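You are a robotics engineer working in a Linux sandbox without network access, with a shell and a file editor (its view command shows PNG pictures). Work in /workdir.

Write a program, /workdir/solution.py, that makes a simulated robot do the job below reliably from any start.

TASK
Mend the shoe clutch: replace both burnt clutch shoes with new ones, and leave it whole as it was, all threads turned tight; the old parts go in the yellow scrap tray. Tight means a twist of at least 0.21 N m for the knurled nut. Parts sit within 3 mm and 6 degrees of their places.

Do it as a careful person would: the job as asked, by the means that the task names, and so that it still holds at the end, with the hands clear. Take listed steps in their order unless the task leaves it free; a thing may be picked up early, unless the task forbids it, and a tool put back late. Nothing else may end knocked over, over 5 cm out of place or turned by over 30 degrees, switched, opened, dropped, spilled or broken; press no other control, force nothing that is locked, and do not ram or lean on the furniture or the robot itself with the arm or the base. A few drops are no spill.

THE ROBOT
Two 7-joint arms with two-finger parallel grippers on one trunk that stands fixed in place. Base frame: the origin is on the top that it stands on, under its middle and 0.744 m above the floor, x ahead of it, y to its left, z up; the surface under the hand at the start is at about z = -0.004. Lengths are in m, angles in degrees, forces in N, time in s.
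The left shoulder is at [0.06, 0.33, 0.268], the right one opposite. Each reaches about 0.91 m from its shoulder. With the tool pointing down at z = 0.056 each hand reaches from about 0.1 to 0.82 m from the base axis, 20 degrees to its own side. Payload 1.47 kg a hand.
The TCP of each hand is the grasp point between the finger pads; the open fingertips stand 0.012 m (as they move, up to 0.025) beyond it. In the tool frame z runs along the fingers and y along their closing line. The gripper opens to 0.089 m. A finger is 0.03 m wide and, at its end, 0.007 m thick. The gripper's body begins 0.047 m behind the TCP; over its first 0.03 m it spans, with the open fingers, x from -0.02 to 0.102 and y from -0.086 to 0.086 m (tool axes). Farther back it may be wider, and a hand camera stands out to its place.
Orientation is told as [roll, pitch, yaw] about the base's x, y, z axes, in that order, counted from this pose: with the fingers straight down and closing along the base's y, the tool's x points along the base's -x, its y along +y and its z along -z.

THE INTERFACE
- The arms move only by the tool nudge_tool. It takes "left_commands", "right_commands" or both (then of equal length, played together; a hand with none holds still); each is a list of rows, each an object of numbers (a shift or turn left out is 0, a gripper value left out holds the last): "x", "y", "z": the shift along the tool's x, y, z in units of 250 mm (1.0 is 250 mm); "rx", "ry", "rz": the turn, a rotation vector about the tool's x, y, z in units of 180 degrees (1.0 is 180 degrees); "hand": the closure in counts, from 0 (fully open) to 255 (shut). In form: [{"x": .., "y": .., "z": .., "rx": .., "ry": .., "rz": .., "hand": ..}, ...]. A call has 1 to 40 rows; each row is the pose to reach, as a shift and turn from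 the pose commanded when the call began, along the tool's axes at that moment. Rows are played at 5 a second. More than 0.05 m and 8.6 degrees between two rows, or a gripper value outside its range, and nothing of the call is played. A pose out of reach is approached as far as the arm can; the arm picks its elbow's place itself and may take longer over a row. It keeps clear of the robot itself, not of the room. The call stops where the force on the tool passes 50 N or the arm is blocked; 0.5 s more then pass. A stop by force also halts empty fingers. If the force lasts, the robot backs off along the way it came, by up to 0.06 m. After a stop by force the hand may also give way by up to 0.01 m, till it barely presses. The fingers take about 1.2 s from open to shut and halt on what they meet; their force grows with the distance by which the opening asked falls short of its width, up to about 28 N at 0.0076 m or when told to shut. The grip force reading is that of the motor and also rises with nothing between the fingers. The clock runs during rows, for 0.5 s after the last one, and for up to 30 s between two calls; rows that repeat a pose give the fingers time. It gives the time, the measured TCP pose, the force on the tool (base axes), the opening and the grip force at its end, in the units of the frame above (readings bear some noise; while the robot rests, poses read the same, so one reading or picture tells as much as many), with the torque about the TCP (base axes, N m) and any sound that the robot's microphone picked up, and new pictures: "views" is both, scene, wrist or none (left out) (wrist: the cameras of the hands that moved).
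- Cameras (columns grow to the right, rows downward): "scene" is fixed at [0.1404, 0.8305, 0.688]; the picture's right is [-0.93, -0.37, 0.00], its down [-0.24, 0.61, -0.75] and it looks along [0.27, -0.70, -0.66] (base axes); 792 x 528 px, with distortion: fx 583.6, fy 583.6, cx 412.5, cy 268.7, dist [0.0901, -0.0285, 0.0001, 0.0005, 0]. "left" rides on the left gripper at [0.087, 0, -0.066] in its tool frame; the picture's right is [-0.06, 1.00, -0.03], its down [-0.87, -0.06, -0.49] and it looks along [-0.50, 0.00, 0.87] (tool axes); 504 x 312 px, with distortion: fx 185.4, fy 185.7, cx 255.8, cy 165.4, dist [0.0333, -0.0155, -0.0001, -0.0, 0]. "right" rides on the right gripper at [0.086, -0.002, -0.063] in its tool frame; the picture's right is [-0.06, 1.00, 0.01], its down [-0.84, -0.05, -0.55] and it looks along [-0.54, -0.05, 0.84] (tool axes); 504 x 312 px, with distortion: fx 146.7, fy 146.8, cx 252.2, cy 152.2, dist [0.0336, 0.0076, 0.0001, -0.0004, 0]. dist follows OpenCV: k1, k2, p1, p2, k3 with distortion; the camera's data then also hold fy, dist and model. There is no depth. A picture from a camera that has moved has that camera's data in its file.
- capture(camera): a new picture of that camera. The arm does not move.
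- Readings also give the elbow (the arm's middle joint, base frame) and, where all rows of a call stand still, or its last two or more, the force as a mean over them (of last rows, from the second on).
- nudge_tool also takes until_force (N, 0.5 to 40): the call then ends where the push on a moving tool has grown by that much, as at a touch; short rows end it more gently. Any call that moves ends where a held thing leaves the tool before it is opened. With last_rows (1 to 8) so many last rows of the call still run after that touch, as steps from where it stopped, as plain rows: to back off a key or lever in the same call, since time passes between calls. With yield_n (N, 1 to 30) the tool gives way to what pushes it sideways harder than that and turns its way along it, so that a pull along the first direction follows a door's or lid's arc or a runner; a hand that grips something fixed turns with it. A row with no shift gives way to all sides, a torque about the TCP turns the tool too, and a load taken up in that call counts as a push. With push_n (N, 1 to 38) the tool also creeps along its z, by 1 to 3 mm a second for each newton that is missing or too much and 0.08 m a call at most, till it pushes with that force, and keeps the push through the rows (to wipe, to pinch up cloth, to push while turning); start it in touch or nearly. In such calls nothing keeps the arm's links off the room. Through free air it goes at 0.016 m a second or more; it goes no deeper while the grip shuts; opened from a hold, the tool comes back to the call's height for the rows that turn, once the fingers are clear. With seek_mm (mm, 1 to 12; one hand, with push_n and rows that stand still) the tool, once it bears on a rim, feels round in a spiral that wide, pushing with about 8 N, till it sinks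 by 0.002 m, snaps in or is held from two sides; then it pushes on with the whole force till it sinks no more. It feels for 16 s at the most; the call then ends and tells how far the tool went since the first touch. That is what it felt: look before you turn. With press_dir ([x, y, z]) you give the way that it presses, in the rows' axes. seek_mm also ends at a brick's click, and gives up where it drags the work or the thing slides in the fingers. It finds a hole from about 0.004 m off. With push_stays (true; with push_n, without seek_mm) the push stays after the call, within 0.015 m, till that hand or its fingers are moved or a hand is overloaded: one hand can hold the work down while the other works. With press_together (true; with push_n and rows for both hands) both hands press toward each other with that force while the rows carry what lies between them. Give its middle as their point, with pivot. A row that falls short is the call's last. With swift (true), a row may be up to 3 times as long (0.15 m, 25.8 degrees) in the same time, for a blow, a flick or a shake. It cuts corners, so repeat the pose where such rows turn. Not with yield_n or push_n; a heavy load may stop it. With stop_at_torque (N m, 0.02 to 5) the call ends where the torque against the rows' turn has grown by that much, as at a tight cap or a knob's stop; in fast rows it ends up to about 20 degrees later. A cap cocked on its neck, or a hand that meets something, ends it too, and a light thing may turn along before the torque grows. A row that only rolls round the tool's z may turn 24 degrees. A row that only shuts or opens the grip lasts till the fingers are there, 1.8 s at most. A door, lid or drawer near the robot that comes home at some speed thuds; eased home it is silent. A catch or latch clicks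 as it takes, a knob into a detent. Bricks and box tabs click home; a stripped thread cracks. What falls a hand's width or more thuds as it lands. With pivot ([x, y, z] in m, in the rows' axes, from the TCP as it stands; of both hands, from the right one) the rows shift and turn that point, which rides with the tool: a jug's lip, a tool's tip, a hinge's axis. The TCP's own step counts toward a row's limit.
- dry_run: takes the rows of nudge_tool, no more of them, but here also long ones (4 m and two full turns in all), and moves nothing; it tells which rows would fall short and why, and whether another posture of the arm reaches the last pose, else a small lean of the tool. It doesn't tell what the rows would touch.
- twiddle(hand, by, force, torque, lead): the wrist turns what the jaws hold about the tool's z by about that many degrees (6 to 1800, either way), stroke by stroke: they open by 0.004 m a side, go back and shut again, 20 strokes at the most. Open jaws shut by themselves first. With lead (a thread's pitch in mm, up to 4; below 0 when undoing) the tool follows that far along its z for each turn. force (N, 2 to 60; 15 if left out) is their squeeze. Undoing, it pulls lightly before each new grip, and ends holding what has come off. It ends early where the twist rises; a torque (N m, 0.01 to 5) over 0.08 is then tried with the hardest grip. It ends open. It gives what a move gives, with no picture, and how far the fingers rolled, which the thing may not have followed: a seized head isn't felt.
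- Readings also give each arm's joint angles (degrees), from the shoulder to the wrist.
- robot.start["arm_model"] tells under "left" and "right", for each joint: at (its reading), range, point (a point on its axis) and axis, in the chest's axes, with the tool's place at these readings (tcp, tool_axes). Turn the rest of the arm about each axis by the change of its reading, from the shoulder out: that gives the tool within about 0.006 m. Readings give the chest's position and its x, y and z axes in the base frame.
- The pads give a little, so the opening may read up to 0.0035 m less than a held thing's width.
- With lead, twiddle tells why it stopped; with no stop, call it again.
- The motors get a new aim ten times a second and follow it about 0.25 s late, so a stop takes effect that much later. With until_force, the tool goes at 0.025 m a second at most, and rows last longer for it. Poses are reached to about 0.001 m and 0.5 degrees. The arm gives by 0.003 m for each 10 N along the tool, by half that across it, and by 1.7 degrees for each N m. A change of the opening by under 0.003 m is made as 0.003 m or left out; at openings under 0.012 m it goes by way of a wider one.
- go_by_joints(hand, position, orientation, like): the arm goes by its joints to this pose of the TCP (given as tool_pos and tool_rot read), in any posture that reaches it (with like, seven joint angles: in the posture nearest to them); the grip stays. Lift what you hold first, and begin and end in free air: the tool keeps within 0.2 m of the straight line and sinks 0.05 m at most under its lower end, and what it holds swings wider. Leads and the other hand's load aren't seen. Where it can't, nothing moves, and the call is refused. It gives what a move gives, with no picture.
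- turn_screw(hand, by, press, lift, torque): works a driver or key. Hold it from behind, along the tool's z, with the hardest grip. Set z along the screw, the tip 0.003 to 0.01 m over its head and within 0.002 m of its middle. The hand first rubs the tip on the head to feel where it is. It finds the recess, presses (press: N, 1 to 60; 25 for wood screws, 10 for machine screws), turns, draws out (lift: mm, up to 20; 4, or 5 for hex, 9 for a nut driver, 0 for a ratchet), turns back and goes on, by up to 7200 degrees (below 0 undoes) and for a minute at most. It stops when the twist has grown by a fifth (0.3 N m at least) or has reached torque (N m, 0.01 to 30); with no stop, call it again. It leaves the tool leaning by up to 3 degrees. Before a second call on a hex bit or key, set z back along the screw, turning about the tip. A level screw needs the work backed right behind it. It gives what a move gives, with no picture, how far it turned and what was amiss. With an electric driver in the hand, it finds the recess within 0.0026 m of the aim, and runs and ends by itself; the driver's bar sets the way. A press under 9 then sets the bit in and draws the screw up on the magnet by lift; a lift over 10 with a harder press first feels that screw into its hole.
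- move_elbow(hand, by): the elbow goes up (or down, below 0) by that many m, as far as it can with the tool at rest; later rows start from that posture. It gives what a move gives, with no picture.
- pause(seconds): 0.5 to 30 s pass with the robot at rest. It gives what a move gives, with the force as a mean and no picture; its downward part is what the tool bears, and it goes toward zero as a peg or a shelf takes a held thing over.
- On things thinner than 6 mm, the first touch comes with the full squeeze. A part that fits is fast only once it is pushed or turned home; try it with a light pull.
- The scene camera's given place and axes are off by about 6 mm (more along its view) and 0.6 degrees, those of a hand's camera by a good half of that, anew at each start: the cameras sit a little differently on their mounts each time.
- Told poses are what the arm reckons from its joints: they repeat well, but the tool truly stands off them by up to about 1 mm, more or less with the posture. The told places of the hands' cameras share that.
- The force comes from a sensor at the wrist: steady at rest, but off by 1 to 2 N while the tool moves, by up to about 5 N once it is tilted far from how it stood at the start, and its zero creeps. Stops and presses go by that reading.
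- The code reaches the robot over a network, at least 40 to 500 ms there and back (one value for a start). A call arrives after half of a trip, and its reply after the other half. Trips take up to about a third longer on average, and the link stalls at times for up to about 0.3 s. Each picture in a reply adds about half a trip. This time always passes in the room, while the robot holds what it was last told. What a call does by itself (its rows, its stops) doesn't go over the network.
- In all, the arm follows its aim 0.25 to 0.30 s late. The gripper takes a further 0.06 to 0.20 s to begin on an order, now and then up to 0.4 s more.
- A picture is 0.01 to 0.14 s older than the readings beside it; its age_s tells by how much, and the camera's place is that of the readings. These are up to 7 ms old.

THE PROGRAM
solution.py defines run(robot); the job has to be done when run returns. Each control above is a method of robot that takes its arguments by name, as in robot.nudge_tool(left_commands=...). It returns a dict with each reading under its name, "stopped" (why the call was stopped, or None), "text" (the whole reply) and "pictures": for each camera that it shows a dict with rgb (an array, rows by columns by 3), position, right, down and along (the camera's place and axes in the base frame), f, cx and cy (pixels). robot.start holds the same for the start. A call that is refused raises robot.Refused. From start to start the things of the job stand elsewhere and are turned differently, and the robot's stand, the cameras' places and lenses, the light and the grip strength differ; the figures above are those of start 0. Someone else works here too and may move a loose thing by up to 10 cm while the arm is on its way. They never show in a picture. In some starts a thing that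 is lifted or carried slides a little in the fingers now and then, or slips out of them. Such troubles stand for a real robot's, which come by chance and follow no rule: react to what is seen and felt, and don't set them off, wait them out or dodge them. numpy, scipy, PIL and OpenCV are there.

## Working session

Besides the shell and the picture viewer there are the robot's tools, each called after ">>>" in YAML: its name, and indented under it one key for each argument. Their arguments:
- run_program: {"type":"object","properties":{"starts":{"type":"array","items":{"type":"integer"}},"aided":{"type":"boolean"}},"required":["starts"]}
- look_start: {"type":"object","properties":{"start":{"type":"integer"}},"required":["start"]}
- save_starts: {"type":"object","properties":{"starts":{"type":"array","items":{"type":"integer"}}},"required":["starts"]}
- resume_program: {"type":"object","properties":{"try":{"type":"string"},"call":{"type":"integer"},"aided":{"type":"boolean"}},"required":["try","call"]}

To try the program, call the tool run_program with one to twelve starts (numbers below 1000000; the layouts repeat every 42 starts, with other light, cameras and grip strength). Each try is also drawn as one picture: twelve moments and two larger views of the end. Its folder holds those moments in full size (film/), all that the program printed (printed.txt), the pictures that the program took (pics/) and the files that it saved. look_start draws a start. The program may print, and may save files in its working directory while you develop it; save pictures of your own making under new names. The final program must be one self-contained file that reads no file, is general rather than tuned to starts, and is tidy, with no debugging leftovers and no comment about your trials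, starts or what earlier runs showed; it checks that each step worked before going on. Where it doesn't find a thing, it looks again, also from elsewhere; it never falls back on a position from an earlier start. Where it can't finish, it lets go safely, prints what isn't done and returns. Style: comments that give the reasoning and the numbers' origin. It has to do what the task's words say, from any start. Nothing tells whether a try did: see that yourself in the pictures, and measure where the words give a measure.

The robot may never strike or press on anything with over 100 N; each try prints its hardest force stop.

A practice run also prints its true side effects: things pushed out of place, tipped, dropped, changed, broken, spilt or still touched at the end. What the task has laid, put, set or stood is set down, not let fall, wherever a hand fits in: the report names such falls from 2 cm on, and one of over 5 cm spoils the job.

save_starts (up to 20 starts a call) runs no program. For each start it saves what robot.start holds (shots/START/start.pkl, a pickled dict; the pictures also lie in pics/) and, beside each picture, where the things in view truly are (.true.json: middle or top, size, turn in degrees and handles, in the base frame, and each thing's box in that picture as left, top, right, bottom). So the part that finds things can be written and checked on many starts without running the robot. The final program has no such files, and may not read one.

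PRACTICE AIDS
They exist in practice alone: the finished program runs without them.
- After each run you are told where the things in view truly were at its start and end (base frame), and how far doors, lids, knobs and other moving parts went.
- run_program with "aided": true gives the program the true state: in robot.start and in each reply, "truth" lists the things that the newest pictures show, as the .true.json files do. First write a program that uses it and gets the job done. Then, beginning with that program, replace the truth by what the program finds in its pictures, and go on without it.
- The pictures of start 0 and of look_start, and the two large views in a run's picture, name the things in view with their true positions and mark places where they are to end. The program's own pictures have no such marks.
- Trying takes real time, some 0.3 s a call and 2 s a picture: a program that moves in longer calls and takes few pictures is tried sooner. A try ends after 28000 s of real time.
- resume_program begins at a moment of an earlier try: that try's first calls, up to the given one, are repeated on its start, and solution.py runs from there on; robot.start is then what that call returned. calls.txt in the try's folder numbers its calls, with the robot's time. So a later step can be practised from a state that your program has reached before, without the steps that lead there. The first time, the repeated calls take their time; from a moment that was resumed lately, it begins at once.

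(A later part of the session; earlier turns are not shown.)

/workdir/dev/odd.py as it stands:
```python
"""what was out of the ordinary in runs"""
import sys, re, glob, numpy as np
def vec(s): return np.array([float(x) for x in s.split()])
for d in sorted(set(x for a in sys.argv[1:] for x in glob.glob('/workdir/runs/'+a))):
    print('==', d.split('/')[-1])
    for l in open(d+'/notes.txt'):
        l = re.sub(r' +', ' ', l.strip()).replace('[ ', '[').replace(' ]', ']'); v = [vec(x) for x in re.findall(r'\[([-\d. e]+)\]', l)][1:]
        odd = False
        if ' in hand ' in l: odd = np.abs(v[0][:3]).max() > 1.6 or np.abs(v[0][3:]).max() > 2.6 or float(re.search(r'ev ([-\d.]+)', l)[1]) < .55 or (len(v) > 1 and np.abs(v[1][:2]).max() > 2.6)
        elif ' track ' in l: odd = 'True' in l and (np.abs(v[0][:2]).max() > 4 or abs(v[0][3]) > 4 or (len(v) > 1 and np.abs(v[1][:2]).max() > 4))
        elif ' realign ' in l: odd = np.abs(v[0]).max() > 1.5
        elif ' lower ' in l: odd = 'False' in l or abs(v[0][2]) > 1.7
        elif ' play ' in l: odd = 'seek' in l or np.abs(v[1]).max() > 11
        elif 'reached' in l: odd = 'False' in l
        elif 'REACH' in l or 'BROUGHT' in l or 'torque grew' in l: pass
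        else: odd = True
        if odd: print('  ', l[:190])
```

>>> run_program:
  starts: [1008,1009,1010,1011,1013,1015,1017,1020,1021,1022,1023,1024]
  aided: true

```text
start 1008: the program ran to its end; ended at 822 s after 366 calls; force stops 0; side effects: none; picture: runs/030_start1008/film.png
truly, at the start (base frame, m): side plate middle [0.284, 0.101, 0.058], turned -90.0 degrees; clutch drum middle [0.285, 0.101, 0.057], turned -90.0 degrees; relined clutch shoe middle [0.305, -0.019, 0.007], turned -68.0 degrees; relined clutch shoe middle [0.233, -0.16, 0.007], turned -24.0 degrees; knurled nut middle [0.285, 0.101, 0.087], turned -90.0 degrees; burnt clutch shoe middle [0.301, 0.13, 0.041], turned 60.0 degrees; yellow scrap tray top [0.249, 0.406, 0.001], turned -97.0 degrees; leaflet middle [0.569, -0.004, 0.13], turned -97.0 degrees; yellow scrap tray middle [0.249, 0.406, 0.011], turned -97.0 degrees
truly, at the end (base frame, m): side plate middle [0.284, 0.101, 0.058], turned -90.0 degrees; clutch drum middle [0.285, 0.101, 0.057], turned -89.0 degrees; relined clutch shoe middle [0.303, 0.132, 0.041], turned 60.0 degrees; relined clutch shoe middle [0.302, 0.07, 0.041], turned -60.0 degrees; relined clutch shoe middle [0.25, 0.101, 0.041], turned -180.0 degrees; knurled nut middle [0.285, 0.101, 0.087], turned 17.0 degrees; burnt clutch shoe middle [0.223, 0.41, 0.011], turned -8.0 degrees; burnt clutch shoe middle [0.269, 0.404, 0.011], turned -7.0 degrees; yellow scrap tray top [0.249, 0.406, 0.001], turned -97.0 degrees; leaflet middle [0.569, -0.004, 0.13], turned -97.0 degrees; yellow scrap tray middle [0.249, 0.406, 0.011], turned -97.0 degrees
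The nut took 0.31 N m.
The clutch is mended.

start 1009: the program ran to its end; ended at 848 s after 401 calls; force stops 0; side effects: none; picture: runs/030_start1009/film.png
truly, at the start (base frame, m): side plate middle [0.279, 0.164, 0.06], turned -146.0 degrees; clutch drum middle [0.28, 0.164, 0.059], turned -146.0 degrees; relined clutch shoe middle [0.188, 0.063, 0.009], turned 48.0 degrees; relined clutch shoe middle [0.165, -0.001, 0.009], turned 54.0 degrees; relined clutch shoe middle [0.26, 0.193, 0.043], turned 124.0 degrees; knurled nut middle [0.28, 0.164, 0.089], turned -146.0 degrees; burnt clutch shoe middle [0.265, 0.134, 0.043], turned -116.0 degrees; burnt clutch shoe middle [0.313, 0.166, 0.043], turned 4.0 degrees; yellow scrap tray top [0.506, 0.355, 0.003], turned -135.0 degrees; leaflet middle [0.466, -0.033, 0.132], turned -150.0 degrees; yellow scrap tray middle [0.506, 0.355, 0.013], turned -135.0 degrees
truly, at the end (base frame, m): side plate middle [0.279, 0.164, 0.06], turned -146.0 degrees; clutch drum middle [0.279, 0.164, 0.059], turned -147.0 degrees; relined clutch shoe middle [0.264, 0.132, 0.043], turned -117.0 degrees; relined clutch shoe middle [0.26, 0.193, 0.043], turned 124.0 degrees; knurled nut middle [0.28, 0.164, 0.089], turned -33.0 degrees; burnt clutch shoe middle [0.521, 0.339, 0.013], turned -44.0 degrees; burnt clutch shoe middle [0.487, 0.375, 0.013], turned -45.0 degrees; yellow scrap tray top [0.506, 0.355, 0.003], turned -135.0 degrees; leaflet middle [0.466, -0.033, 0.132], turned -150.0 degrees; yellow scrap tray middle [0.506, 0.355, 0.013], turned -135.0 degrees
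Note: the side plate slipped out of the fingers; looking for it.
The nut took 0.37 N m.
The clutch is mended.

start 1010: the program ran to its end; ended at 885 s after 395 calls; force stops 0; side effects: none; picture: runs/030_start1010/film.png
truly, at the start (base frame, m): side plate middle [0.255, 0.206, 0.051], turned -92.0 degrees; clutch drum middle [0.255, 0.206, 0.05], turned -92.0 degrees; relined clutch shoe middle [0.292, -0.046, 0.001], turned 131.0 degrees; relined clutch shoe middle [0.131, 0.201, 0.001], turned 136.0 degrees; knurled nut middle [0.255, 0.206, 0.08], turned -92.0 degrees; burnt clutch shoe middle [0.271, 0.177, 0.035], turned -62.0 degrees; leaflet middle [0.511, 0.17, 0.123], turned -76.0 degrees; wheel hood middle [0.284, -0.236, 0.062], turned -98.0 degrees; yellow scrap tray middle [0.253, 0.517, 0.005], turned -105.0 degrees
truly, at the end (base frame, m): side plate middle [0.255, 0.207, 0.051], turned -92.0 degrees; clutch drum middle [0.256, 0.207, 0.05], turned -92.0 degrees; relined clutch shoe middle [0.274, 0.237, 0.035], turned 58.0 degrees; relined clutch shoe middle [0.272, 0.176, 0.035], turned -61.0 degrees; relined clutch shoe middle [0.22, 0.207, 0.035], turned 178.0 degrees; knurled nut middle [0.255, 0.206, 0.08], turned -38.0 degrees; burnt clutch shoe middle [0.276, 0.512, 0.005], turned -15.0 degrees; burnt clutch shoe middle [0.229, 0.523, 0.005], turned -15.0 degrees; yellow scrap tray top [0.253, 0.517, -0.005], turned -105.0 degrees; leaflet middle [0.511, 0.17, 0.123], turned -76.0 degrees; yellow scrap tray middle [0.253, 0.517, 0.005], turned -105.0 degrees
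Note: the nut slipped out of the fingers; looking for it.
The nut took 0.35 N m.
The clutch is mended.

start 1011: the program ran to its end; ended at 765 s after 354 calls; force stops 0; side effects: none; picture: runs/030_start1011/film.png
truly, at the start (base frame, m): side plate middle [0.2, 0.172, 0.054], turned -143.0 degrees; clutch drum middle [0.201, 0.172, 0.053], turned -143.0 degrees; relined clutch shoe middle [0.254, 0.289, 0.004], turned 65.0 degrees; relined clutch shoe middle [0.121, 0.105, 0.004], turned 34.0 degrees; knurled nut middle [0.201, 0.172, 0.083], turned -143.0 degrees; yellow scrap tray top [0.441, 0.373, -0.002], turned -155.0 degrees; leaflet middle [0.422, -0.015, 0.126], turned -140.0 degrees; yellow scrap tray middle [0.441, 0.373, 0.008], turned -155.0 degrees
truly, at the end (base frame, m): side plate middle [0.2, 0.172, 0.054], turned -144.0 degrees; clutch drum middle [0.2, 0.172, 0.053], turned -144.0 degrees; relined clutch shoe middle [0.236, 0.176, 0.038], turned 7.0 degrees; relined clutch shoe middle [0.187, 0.139, 0.038], turned -114.0 degrees; relined clutch shoe middle [0.18, 0.199, 0.038], turned 127.0 degrees; knurled nut middle [0.201, 0.172, 0.083], turned -32.0 degrees; burnt clutch shoe middle [0.43, 0.397, 0.008], turned -65.0 degrees; burnt clutch shoe middle [0.453, 0.347, 0.008], turned 115.0 degrees; yellow scrap tray top [0.441, 0.373, -0.002], turned -155.0 degrees; leaflet middle [0.422, -0.015, 0.126], turned -140.0 degrees; yellow scrap tray middle [0.441, 0.373, 0.008], turned -155.0 degrees
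Note: the new shoe slipped out of the fingers; looking for it.
The nut took 0.34 N m.
The clutch is mended.

start 1013: the program ran to its end; ended at 963 s after 382 calls; force stops 0; side effects: none; picture: runs/030_start1013/film.png
truly, at the start (base frame, m): side plate middle [0.293, 0.115, 0.059], turned -99.0 degrees; clutch drum middle [0.293, 0.115, 0.057], turned -99.0 degrees; relined clutch shoe middle [0.119, -0.071, 0.008], turned -144.0 degrees; relined clutch shoe middle [0.213, -0.071, 0.008], turned 155.0 degrees; relined clutch shoe middle [0.259, 0.12, 0.042], turned 171.0 degrees; knurled nut middle [0.293, 0.115, 0.088], turned -99.0 degrees; burnt clutch shoe middle [0.314, 0.141, 0.042], turned 51.0 degrees; yellow scrap tray top [0.308, 0.399, 0.002], turned -114.0 degrees; leaflet middle [0.54, 0.121, 0.131], turned -100.0 degrees; yellow scrap tray middle [0.308, 0.399, 0.012], turned -114.0 degrees; wheel hood middle [0.219, -0.273, 0.07], turned -136.0 degrees
truly, at the end (base frame, m): side plate middle [0.293, 0.115, 0.059], turned -99.0 degrees; clutch drum middle [0.293, 0.115, 0.057], turned -100.0 degrees; relined clutch shoe middle [0.316, 0.143, 0.042], turned 51.0 degrees; relined clutch shoe middle [0.306, 0.083, 0.042], turned -69.0 degrees; knurled nut middle [0.293, 0.115, 0.088], turned 41.0 degrees; burnt clutch shoe middle [0.331, 0.389, 0.012], turned -24.0 degrees; burnt clutch shoe middle [0.285, 0.41, 0.012], turned -24.0 degrees; yellow scrap tray top [0.309, 0.399, 0.002], turned -114.0 degrees; leaflet middle [0.54, 0.121, 0.131], turned -100.0 degrees; yellow scrap tray middle [0.309, 0.399, 0.012], turned -114.0 degrees; wheel hood middle [0.219, -0.273, 0.07], turned -136.0 degrees
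Note: the side plate slipped out of the fingers; looking for it.
The nut took 0.39 N m.
The clutch is mended.

start 1015: the program ran to its end; ended at 777 s after 361 calls; force stops 0; side effects: none; picture: runs/030_start1015/film.png
truly, at the start (base frame, m): side plate middle [0.3, 0.121, 0.052], turned -101.0 degrees; clutch drum middle [0.301, 0.122, 0.05], turned -101.0 degrees; relined clutch shoe middle [0.294, -0.047, 0.001], turned -172.0 degrees; relined clutch shoe middle [0.168, 0.001, 0.001], turned -18.0 degrees; knurled nut middle [0.301, 0.122, 0.081], turned -101.0 degrees; burnt clutch shoe middle [0.312, 0.09, 0.035], turned -71.0 degrees; burnt clutch shoe middle [0.323, 0.147, 0.035], turned 49.0 degrees; yellow scrap tray top [0.354, 0.428, -0.005], turned -112.0 degrees; leaflet middle [0.496, 0.076, 0.124], turned -94.0 degrees; yellow scrap tray middle [0.354, 0.428, 0.005], turned -112.0 degrees
truly, at the end (base frame, m): side plate middle [0.3, 0.122, 0.052], turned -101.0 degrees; clutch drum middle [0.301, 0.122, 0.05], turned -102.0 degrees; relined clutch shoe middle [0.312, 0.088, 0.035], turned -71.0 degrees; relined clutch shoe middle [0.325, 0.148, 0.035], turned 49.0 degrees; relined clutch shoe middle [0.267, 0.128, 0.035], turned 168.0 degrees; knurled nut middle [0.301, 0.122, 0.081], turned 15.0 degrees; burnt clutch shoe middle [0.332, 0.439, 0.005], turned -23.0 degrees; burnt clutch shoe middle [0.378, 0.418, 0.005], turned 158.0 degrees; yellow scrap tray top [0.354, 0.428, -0.005], turned -112.0 degrees; leaflet middle [0.496, 0.076, 0.124], turned -94.0 degrees; wheel hood middle [0.258, -0.309, 0.063], turned -106.0 degrees; tool rest middle [0.288, -0.431, 0.031], turned -106.0 degrees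; yellow scrap tray middle [0.354, 0.428, 0.005], turned -112.0 degrees; peg holder middle [0.303, -0.378, 0.008], turned -106.0 degrees
The nut took 0.38 N m.
The clutch is mended.

start 1017: the program ran to its end; ended at 1217 s after 589 calls; force stops 0; side effects: none; picture: runs/030_start1017/film.png
truly, at the start (base frame, m): side plate middle [0.256, 0.144, 0.053], turned -80.0 degrees; clutch drum middle [0.256, 0.144, 0.052], turned -80.0 degrees; relined clutch shoe middle [0.369, -0.139, 0.002], turned 152.0 degrees; relined clutch shoe middle [0.043, 0.126, 0.002], turned -45.0 degrees; knurled nut middle [0.256, 0.144, 0.082], turned -80.0 degrees; burnt clutch shoe middle [0.268, 0.176, 0.036], turned 70.0 degrees; leaflet middle [0.503, 0.295, 0.125], turned -84.0 degrees; wheel hood middle [0.374, -0.295, 0.064], turned -85.0 degrees; yellow scrap tray middle [0.221, 0.436, 0.006], turned -64.0 degrees
truly, at the end (base frame, m): side plate middle [0.256, 0.144, 0.053], turned -80.0 degrees; clutch drum middle [0.256, 0.144, 0.052], turned -106.0 degrees; relined clutch shoe middle [0.268, 0.177, 0.036], turned 70.0 degrees; relined clutch shoe middle [0.279, 0.118, 0.036], turned -50.0 degrees; relined clutch shoe middle [0.223, 0.138, 0.036], turned -170.0 degrees; knurled nut middle [0.768, -0.179, 0.007], turned -47.0 degrees; burnt clutch shoe middle [0.199, 0.427, 0.006], turned 25.0 degrees; burnt clutch shoe middle [0.243, 0.447, 0.006], turned 26.0 degrees; yellow scrap tray top [0.221, 0.436, -0.004], turned -64.0 degrees; leaflet middle [0.503, 0.295, 0.125], turned -84.0 degrees; wheel hood middle [0.374, -0.295, 0.064], turned -85.0 degrees; yellow scrap tray middle [0.221, 0.436, 0.006], turned -64.0 degrees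; tool rest middle [0.444, -0.4, 0.032], turned -85.0 degrees; peg holder middle [0.439, -0.345, 0.009], turned -85.0 degrees
Note: the burnt shoe slipped out of the fingers; looking for it.
Note: the burnt shoe slipped out of the fingers; looking for it.
Note: the new shoe slipped out of the fingers; looking for it.
Note: the nut slipped out of the fingers; looking for it.
Note: the nut slipped out of the fingers; looking for it.
Note: the nut slipped out of the fingers; looking for it.
Stopped: the nut could not be moved. Not done: tighten the nut, check the work.

start 1020: the program ran to its end; ended at 993 s after 422 calls; force stops 0; side effects: none; picture: runs/030_start1020/film.png
truly, at the start (base frame, m): side plate middle [0.218, 0.22, 0.055], turned -81.0 degrees; clutch drum middle [0.218, 0.221, 0.054], turned -81.0 degrees; relined clutch shoe middle [0.082, 0.142, 0.005], turned 153.0 degrees; relined clutch shoe middle [0.253, 0.008, 0.005], turned 69.0 degrees; relined clutch shoe middle [0.184, 0.215, 0.039], turned -171.0 degrees; knurled nut middle [0.218, 0.221, 0.084], turned -81.0 degrees; burnt clutch shoe middle [0.24, 0.195, 0.039], turned -51.0 degrees; yellow scrap tray top [0.178, 0.497, -0.001], turned -84.0 degrees; leaflet middle [0.526, 0.3, 0.128], turned -78.0 degrees; wheel hood middle [0.305, -0.239, 0.067], turned -80.0 degrees; yellow scrap tray middle [0.178, 0.497, 0.009], turned -84.0 degrees
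truly, at the end (base frame, m): side plate middle [0.218, 0.221, 0.055], turned -80.0 degrees; clutch drum middle [0.219, 0.221, 0.054], turned -81.0 degrees; relined clutch shoe middle [0.231, 0.254, 0.039], turned 69.0 degrees; knurled nut middle [0.218, 0.221, 0.084], turned -27.0 degrees; burnt clutch shoe middle [0.198, 0.501, 0.009], turned 5.0 degrees; burnt clutch shoe middle [0.151, 0.495, 0.009], turned 6.0 degrees; yellow scrap tray top [0.178, 0.497, -0.001], turned -84.0 degrees; leaflet middle [0.526, 0.3, 0.128], turned -78.0 degrees; yellow scrap tray middle [0.178, 0.497, 0.009], turned -84.0 degrees
Note: the side plate slipped out of the fingers; looking for it.
The nut took 0.36 N m.
The clutch is mended.

start 1021: the program ran to its end; ended at 831 s after 368 calls; force stops 0; side effects: none; picture: runs/030_start1021/film.png
truly, at the start (base frame, m): side plate middle [0.221, -0.002, 0.054], turned -104.0 degrees; clutch drum middle [0.221, -0.002, 0.052], turned -104.0 degrees; relined clutch shoe middle [0.329, 0.083, 0.003], turned 13.0 degrees; relined clutch shoe middle [0.184, -0.288, 0.003], turned 98.0 degrees; knurled nut middle [0.221, -0.002, 0.083], turned -104.0 degrees; burnt clutch shoe middle [0.245, 0.022, 0.037], turned 46.0 degrees; yellow scrap tray top [0.27, 0.275, -0.003], turned -85.0 degrees; leaflet middle [0.477, -0.153, 0.126], turned -102.0 degrees; yellow scrap tray middle [0.27, 0.275, 0.007], turned -85.0 degrees
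truly, at the end (base frame, m): side plate middle [0.221, -0.002, 0.054], turned -104.0 degrees; clutch drum middle [0.222, -0.002, 0.052], turned -104.0 degrees; relined clutch shoe middle [0.231, -0.035, 0.037], turned -75.0 degrees; relined clutch shoe middle [0.246, 0.024, 0.037], turned 45.0 degrees; relined clutch shoe middle [0.187, 0.007, 0.037], turned 166.0 degrees; knurled nut middle [0.221, -0.002, 0.083], turned 13.0 degrees; burnt clutch shoe middle [0.293, 0.277, 0.007], turned 6.0 degrees; burnt clutch shoe middle [0.246, 0.273, 0.007], turned 6.0 degrees; yellow scrap tray top [0.271, 0.275, -0.003], turned -85.0 degrees; leaflet middle [0.477, -0.153, 0.126], turned -102.0 degrees; yellow scrap tray middle [0.271, 0.275, 0.007], turned -85.0 degrees; wheel flange middle [-0.054, -0.971, 0.027], turned 166.0 degrees
The nut took 0.39 N m.
The clutch is mended.

start 1022: the program ran to its end; ended at 946 s after 371 calls; force stops 0; side effects: none; picture: runs/030_start1022/film.png
truly, at the start (base frame, m): side plate middle [0.267, 0.199, 0.055], turned -92.0 degrees; clutch drum middle [0.268, 0.199, 0.054], turned -92.0 degrees; relined clutch shoe middle [0.321, -0.012, 0.005], turned 172.0 degrees; relined clutch shoe middle [0.429, 0.205, 0.005], turned -160.0 degrees; relined clutch shoe middle [0.233, 0.201, 0.039], turned 178.0 degrees; knurled nut middle [0.268, 0.199, 0.084], turned -92.0 degrees; burnt clutch shoe middle [0.286, 0.228, 0.039], turned 58.0 degrees; yellow scrap tray top [0.263, 0.48, -0.001], turned -104.0 degrees; leaflet middle [0.567, 0.114, 0.127], turned -92.0 degrees; yellow scrap tray middle [0.263, 0.48, 0.009], turned -104.0 degrees; wheel hood middle [0.265, -0.257, 0.066], turned -104.0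 degrees
truly, at the end (base frame, m): side plate middle [0.404, 0.094, 0.001], turned -90.0 degrees; clutch drum middle [0.202, 0.062, 0.018], turned -100.0 degrees; relined clutch shoe middle [0.284, 0.168, 0.039], turned -63.0 degrees; relined clutch shoe middle [0.461, 0.216, 0.013], turned -92.0 degrees; relined clutch shoe middle [0.233, 0.201, 0.039], turned 178.0 degrees; knurled nut middle [0.391, 0.234, 0.001], turned -41.0 degrees; burnt clutch shoe middle [0.284, 0.472, 0.009], turned -14.0 degrees; burnt clutch shoe middle [0.237, 0.485, 0.009], turned -15.0 degrees; yellow scrap tray top [0.263, 0.48, -0.001], turned -104.0 degrees; wheel hood middle [0.265, -0.257, 0.066], turned -104.0 degrees; leaflet middle [0.568, 0.114, 0.127], turned -92.0 degrees; peg holder middle [0.311, -0.326, 0.012], turned -104.0 degrees
Note: the new shoe slipped out of the fingers; looking for it.
Stopped: no hand has room to move the new shoe. Not done: fit the new shoes, put back the side plate, put back the drum, tighten the nut, check the work.

start 1023: the program ran to its end; ended at 868 s after 391 calls; force stops 0; side effects: none; picture: runs/030_start1023/film.png
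truly, at the start (base frame, m): side plate middle [0.266, 0.162, 0.059], turned -89.0 degrees; clutch drum middle [0.266, 0.162, 0.058], turned -89.0 degrees; relined clutch shoe middle [0.128, 0.029, 0.009], turned -127.0 degrees; relined clutch shoe middle [0.223, -0.005, 0.009], turned -30.0 degrees; knurled nut middle [0.266, 0.162, 0.088], turned -89.0 degrees; burnt clutch shoe middle [0.283, 0.191, 0.043], turned 61.0 degrees; yellow scrap tray top [0.249, 0.45, 0.003], turned -80.0 degrees; leaflet middle [0.552, 0.293, 0.131], turned -81.0 degrees; yellow scrap tray middle [0.249, 0.45, 0.013], turned -80.0 degrees; wheel hood middle [0.286, -0.288, 0.071], turned -61.0 degrees
truly, at the end (base frame, m): side plate middle [0.266, 0.162, 0.059], turned -89.0 degrees; clutch drum middle [0.266, 0.163, 0.058], turned -89.0 degrees; relined clutch shoe middle [0.283, 0.193, 0.043], turned 61.0 degrees; relined clutch shoe middle [0.231, 0.162, 0.043], turned -179.0 degrees; knurled nut middle [0.266, 0.162, 0.088], turned 22.0 degrees; burnt clutch shoe middle [0.223, 0.445, 0.013], turned 10.0 degrees; burnt clutch shoe middle [0.268, 0.453, 0.013], turned 9.0 degrees; yellow scrap tray top [0.249, 0.45, 0.003], turned -80.0 degrees; leaflet middle [0.552, 0.293, 0.131], turned -81.0 degrees; yellow scrap tray middle [0.249, 0.45, 0.013], turned -80.0 degrees; wheel hood middle [0.286, -0.288, 0.071], turned -61.0 degrees; tool rest middle [0.393, -0.355, 0.038], turned -61.0 degrees; peg holder middle [0.367, -0.307, 0.016], turned -61.0 degrees
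The nut took 0.31 N m.
The clutch is mended.

start 1024: the program ran to its end; ended at 802 s after 366 calls; force stops 0; side effects: none; picture: runs/030_start1024/film.png
truly, at the start (base frame, m): side plate middle [0.267, 0.184, 0.051], turned -96.0 degrees; clutch drum middle [0.268, 0.184, 0.049], turned -96.0 degrees; relined clutch shoe middle [0.222, -0.071, 0.0], turned -42.0 degrees; relined clutch shoe middle [0.262, -0.141, 0.0], turned 56.0 degrees; relined clutch shoe middle [0.233, 0.188, 0.034], turned 174.0 degrees; knurled nut middle [0.268, 0.184, 0.08], turned -96.0 degrees; burnt clutch shoe middle [0.288, 0.211, 0.034], turned 54.0 degrees; yellow scrap tray top [0.296, 0.454, -0.006], turned -96.0 degrees; leaflet middle [0.529, 0.238, 0.123], turned -105.0 degrees; yellow scrap tray middle [0.296, 0.454, 0.004], turned -96.0 degrees; wheel hood middle [0.215, -0.291, 0.062], turned -59.0 degrees
truly, at the end (base frame, m): side plate middle [0.268, 0.184, 0.051], turned -96.0 degrees; clutch drum middle [0.267, 0.184, 0.049], turned -93.0 degrees; relined clutch shoe middle [0.289, 0.213, 0.034], turned 53.0 degrees; relined clutch shoe middle [0.233, 0.188, 0.034], turned 174.0 degrees; knurled nut middle [0.268, 0.184, 0.08], turned -6.0 degrees; burnt clutch shoe middle [0.314, 0.453, 0.004], turned -5.0 degrees; burnt clutch shoe middle [0.268, 0.456, 0.004], turned -5.0 degrees; yellow scrap tray top [0.296, 0.454, -0.006], turned -96.0 degrees; leaflet middle [0.529, 0.238, 0.123], turned -105.0 degrees; yellow scrap tray middle [0.296, 0.454, 0.004], turned -96.0 degrees; tool rest middle [0.324, -0.354, 0.03], turned -59.0 degrees; wheel hood middle [0.215, -0.291, 0.062], turned -59.0 degrees; peg holder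 middle [0.296, -0.307, 0.007], turned -59.0 degrees; leaflet middle [0.491, -0.696, 0.123], turned -96.0 degrees
The nut took 0.34 N m.
The clutch is mended.
```

```bash
cd /workdir && ls runs | tail -15 && wc -l dev/src/*
```

```text
029_start40
029_start41
029_start8
030_start1008
030_start1009
030_start1010
030_start1011
030_start1013
030_start1015
030_start1017
030_start1020
030_start1021
030_start1022
030_start1023
030_start1024
   130 dev/src/00_head.py
   248 dev/src/10_shapes.py
   285 dev/src/20_vision.py
   335 dev/src/30_arm.py
   405 dev/src/40_bench.py
   378 dev/src/50_handling.py
   264 dev/src/60_job.py
  2045 total
```

```bash
cd /workdir && python3 dev/odd.py '030_*' 2>&1 | head -120
```

```text
== 030_start1008
   [116] t=267.3 in hand drum [0.61 -0.21 4.06 0.01 -0.16 0.61] ev 0.77 gap 32.00 | true-est [0.21 0.47 -1.04] yaw -0.4 tilt 0
   [184] t=404.8 lower burnt shoe True [0.56 0.63 -2.13 -0.33 -0.04 -0.25] | true-est [-1.35 -0.12 2.16] yaw -0.2 tilt 1
   [260] t=573.9 in hand nut [0.39 -0.17 0.43 0.12 1.14 -0.04] ev 0.52 gap 29.60 | true-est [0.3 0.34 -0.25] yaw 0.5 tilt 0
   [366] t=821.6 cpu 36 s
== 030_start1009
   [119] t=261.1 lower drum False [0.09 0.19 6.35 0.11 0.08 0.01] | true-est [0.12 0.27 -6.33] yaw -1.0 tilt 0
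   [131] t=282.9 in hand drum [0.72 -0.28 5.07 0.21 -0.1 0.65] ev 0.78 gap 30.70 | true-est [-0.77 -0.41 -1.47] yaw -0.1 tilt 0
   [157] t=335.1 go_by_joints heard: thud | stopped (right hand): the held thing left the tool; the commanded pose is now the measured one
   [216] t=457.9 in hand burnt shoe [-0.78 0.06 -0.67 -0.09 2.92 -0.02] ev 0.84 gap 77.20 | true-est [-1.31 0.78 -0.81] yaw 0.6 tilt 0
   [268] t=563.7 in hand side plate [0.4 0.03 4.27 0.06 0.03 0.28] ev 0.71 gap 32.90 | true-est [-1.35 0.1 -0.66] yaw -0.0 tilt 0
   [401] t=848.5 cpu 43 s
== 030_start1010
   [273] t=609.5 go_by_joints stopped (right hand): the held thing left the tool; the commanded pose is now the measured one
   [300] t=663.4 in hand nut [0.04 -0.1 -0.13 0.13 1.07 -0.05] ev 0.54 gap 29.30 | true-est [0.15 -0.06 -0.51] yaw 0.0 tilt 0
   [395] t=885.1 cpu 39 s
== 030_start1011
   [152] t=330.1 track tray True [0.14 -4.04 0. -0.07] ev 0.89 | true-est [1.21 -1.62 0.98] yaw 0.2 tilt 0
   [181] t=386.0 nudge_tool stopped in row 9 (right hand): the held thing left the tool; the commanded pose is now the measured one
   [202] t=446.1 in hand new shoe [1.25 0.15 3.4 -0.34 -4.81 0.69] ev 0.79 gap 77.30 | true-est [-0.33 0.73 0.22] yaw 0.4 tilt 5
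   [354] t=764.7 cpu 49 s
== 030_start1013
   [102] t=273.3 in hand nut [-0.3 -0.19 -0.58 0.21 1.38 -0.09] ev 0.52 gap 29.70 | true-est [0.22 0.32 -0.07] yaw 0.0 tilt 0
   [142] t=367.7 go_by_joints heard: thud | stopped (left hand): the held thing left the tool; the commanded pose is now the measured one
   [189] t=477.9 in hand burnt shoe [-0.08 -0. 1.32 -0.03 -4.72 0.96] ev 0.83 gap 77.20 | true-est [-0.72 0.27 1.1] yaw -0.5 tilt 3
   [284] t=709.2 in hand nut [-0.29 -0.14 -0.78 0.15 1.34 -0.06] ev 0.50 gap 29.70 | true-est [0.28 -0.11 -0.67] yaw 0.2 tilt 0
   [382] t=962.7 cpu 42 s
== 030_start1015
   [176] t=373.9 in hand burnt shoe [-0.29 0.07 0.54 -0.21 -0.18 0.07] ev 0.72 gap 77.30 | true-est [2.93 -0.17 0.81] yaw 0.5 tilt 0
   [244] t=511.2 reached False drum right cost 4.59 [307.25 263.41 -9.5]
   [361] t=776.6 cpu 46 s
== 030_start1017
   [105] t=231.7 lower nut False [-0.14 -0.18 5.36 -0.07 -0.25 -0.12] | true-est [-0.13 -0.03 -5.22] yaw 0.1 tilt 0
   [118] t=258.2 in hand nut [1.15 0.03 3.1 -0.06 2.2 0.1] ev 0.58 gap 29.10 | true-est [-1.19 1.07 -2.03] yaw 0.1 tilt 2
   [122] t=264.7 lower nut True [0.22 0.31 2.3 0.01 0.12 0.06] | true-est [-0.86 0.29 -2.16] yaw -0.1 tilt 0
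   [184] t=382.1 nudge_tool stopped in row 9 (left hand): the held thing left the tool; the commanded pose is now the measured one
   [225] t=482.2 nudge_tool stopped in row 9 (left hand): the held thing left the tool; the commanded pose is now the measured one
   [246] t=539.5 in hand burnt shoe [-0.42 -0.01 -0.3 0.22 2.95 -0.86] ev 0.82 gap 77.20 | true-est [-1.04 -0.83 -0.55] yaw -1.1 tilt 7
   [266] t=573.5 in hand new shoe [-0.43 -0.05 0.07 0.01 3.48 0.16] ev 0.84 gap 77.20 | true-est [0.26 0.46 -0.19] yaw 0.2 tilt 3
   [281] t=604.2 nudge_tool stopped in row 7 (right hand): the held thing left the tool; the commanded pose is now the measured one
   [347] t=753.9 go_by_joints stopped (right hand): the held thing left the tool; the commanded pose is now the measured one
   [375] t=806.5 reached False nut left cost 134.50 [252.21 145.23 67.3]
   [383] t=825.7 nudge_tool stopped in row 4 (right hand): the held thing left the tool; the commanded pose is now the measured one
   [410] t=880.4 reached False nut right cost 159.26 [258.67 145.9 69.86]
   [421] t=901.6 in hand nut [0. 0. 0. 0. 0. -0.] ev 0.13 gap 31.30 | true-est [512.31 -323.49 -112.98] yaw 0.4 tilt 90
   [425] t=908.7 lower nut True [0.77 -0.08 -2.77 0.12 0.07 -0.1] | true-est [511.23 -323.44 -89.48] yaw 0.4 tilt 90
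   [451] t=957.8 reached False nut right cost 131.85 [255.2 142.03 74.9]
   [464] t=984.6 track burnt shoe True [0.17 -0.3 0. 0.09] ev 0.64 | true-est [42.93 18.24 0.83] yaw 1.4 tilt 0
   [464] t=984.6 reached False nut right cost 147.33 [255.74 142.22 74.69]
   [475] t=1004.8 reached False nut right cost 141.06 [253.56 142.5 76.72]
   [479] t=1016.4 track nut True [-3.05 -2.14 -0.82 0.92] ev 0.52 | true-est [514.45 -320.41 -79.31] yaw -0.3 tilt 90
   [479] t=1016.4 reached False nut left cost 156.37 [250.8 139.86 76.72]
   [483] t=1024.3 track nut True [1.58 -0.97 0.64 -0.05] ev 0.55 | true-est [513.43 -320.31 -80.13] yaw 0.1 tilt 90
   [483] t=1024.3 reached False nut left cost 266.97 [252.67 139.26 76.72]
   [487] t=1032.3 track nut True [0.58 -0.68 0.04 0.01] ev 0.57 | true-est [513.02 -319.73 -80.66] yaw 0.3 tilt 90
   [500] t=1055.4 reached False nut left cost 241.60 [257.15 145.74 67.56]
   [511] t=1074.0 in hand nut [0. 0. 0. 0. 0. 0.] ev 0.20 gap 31.30 | true-est [511.86 -323.67 -113.28] yaw 0.2 tilt 90
   [513] t=1079.3 lower nut True [-0.15 0.27 -4.57 0.07 -0.35 -0.18] | true-est [512.02 -323.6 -87.68] yaw 0.4 tilt 90
   [535] t=1115.7 in hand nut [3.83 -0.1 6.5 0.12 10.57 -0.38] ev 0.55 gap 30.10 | true-est [505.31 -326.64 -105.47] yaw 0.2 tilt 90
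   [537] t=1117.3 in hand nut [1.01 -0.05 0.44 0.08 -1.12 -0.74] ev 0.72 gap 30.10 | true-est [511.01 -324.4 -112.74] yaw 0.4 tilt 90
   [539] t=1119.9 nudge_tool stopped in row 5 (left hand): the held thing left the tool; the commanded pose is now the measured one
   [553] t=1148.0 track nut True [-3.41 0.57 -0.62 0.22] ev 0.54 | true-est [514.52 -323.23 -77.85] yaw -0.4 tilt 90
   [553] t=1148.0 reached False nut left cost 146.33 [250.58 143.51 74.88]
   [560] t=1162.0 nudge_tool stopped in row 3 (left hand): the held thing left the tool; the commanded pose is now the measured one
   [570] t=1176.9 reached False nut left cost 272.85 [253.1 143.24 80.1]
   [587] t=1211.7 reached False nut left cost 115.09 [257.84 143.57 77.07]
   [589] t=1217.2 cpu 128 s
== 030_start1020
   [151] t=351.9 go_by_joints heard: thud | stopped (right hand): the held thing left the tool; the commanded pose is now the measured one
   [221] t=502.6 reached False new shoe right cost 51.71 [28.24 199.74 -5.11]
   [232] t=554.7 in hand new shoe [-0.42 -0.71 -0. 0.21 -0.7 -3.34] ev 0.80 gap 31.40 | true-est [2.5 -0.28 0.31] yaw -0.1 tilt 0
   [251] t=598.6 in hand new shoe [0.72 0.13 0.57 -0.18 -3.99 0.09] ev 0.86 gap 77.30 | true-est [2.02 0.84 -0.24] yaw -0.5 tilt 4
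   [289] t=681.5 in hand side plate [-0.12 -0.25 1.94 0.14 0.42 0.51] ev 0.75 gap 34.00 | true-est [0.51 -1.28 -1.] yaw -0.1 tilt 0
   [326] t=760.6 in hand nut [-0.05 -0.23 -0.23 0.19 0.96 -0.05] ev 0.50 gap 30.00 | true-est [1.71 -0.71 -0.61] yaw -0.4 tilt 0
   [422] t=993.2 cpu 71 s
== 030_start1021
   [105] t=248.9 in hand nut [-0.46 0.09 -0.86 -0.08 0.98 0.02] ev 0.50 gap 29.50 | true-est [-0.55 0.29 -0.64] yaw -0.2 tilt 0
   [198] t=449.4 in hand new shoe [-0.69 0.67 -1.6 -0.32 -0.11 2.97] ev 0.77 gap 31.70 | true-est [1.11 0.3 -0.27] yaw -0.0 tilt 0
   [368] t=831.3 cpu 47 s
== 030_start1022
   [168] t=376.5 in hand burnt shoe [-0.27 -0.05 0.76 -0.17 -4.64 -0.08] ev 0.83 gap 77.30 | true-est [-1.48 -0.65 0.67] yaw 0.3 tilt 3
   [170] t=378.9 in hand burnt shoe [-0.69 0.06 -0.9 -0.05 4.45 -0.49] ev 0.80 gap 77.30 | true-est [-1.06 -0.31 1.48] yaw -0.2 tilt 2
   [172] t=380.5 in hand burnt shoe [0.37 -0.07 1.19 -0.04 -4.55 0.28] ev 0.83 gap 77.30 | true-est [-0.43 0.25 1.32] yaw -0.5 tilt 3
   [225] t=487.7 nudge_tool stopped in row 13 (right hand): the held thing left the tool; the commanded pose is now the measured one
   [254] t=574.1 reached False new shoe right cost 590.20 [240.4 287.72 53.12]
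   [306] t=747.1 reached False new shoe right cost 382.04 [43.68 -10.77 18.35]
   [332] t=829.6 track burnt shoe True [0.87 3.22 0. 0.36] ev 0.74 | true-est [-48.46 13.04 1.43] yaw -0.4 tilt 0
   [332] t=829.6 reached False new shoe left cost 265.49 [217.51 233.22 11.89]
   [361] t=916.7 in hand drum [0.87 -0.32 4.31 0.34 -0.43 0.28] ev 0.71 gap 31.80 | true-est [-0.33 -0.29 -0.5] yaw 0.3 tilt 0
   [371] t=946.0 cpu 203 s
== 030_start1023
   [189] t=421.3 lower burnt shoe True [0.78 -0.06 -2.25 -0.32 0.01 0.25] | true-est [-1.84 0.24 1.47] yaw -0.1 tilt 3
   [262] t=565.1 reached False drum right cost 6.26 [248.09 296.53 -1.66]
   [391] t=867.5 cpu 43 s
== 030_start1024
   [250] t=540.8 realign right [-1.51 0.76 0.02] -0.60 -> [268.51 184.48 -9.09]
   [366] t=801.7 cpu 34 s
```

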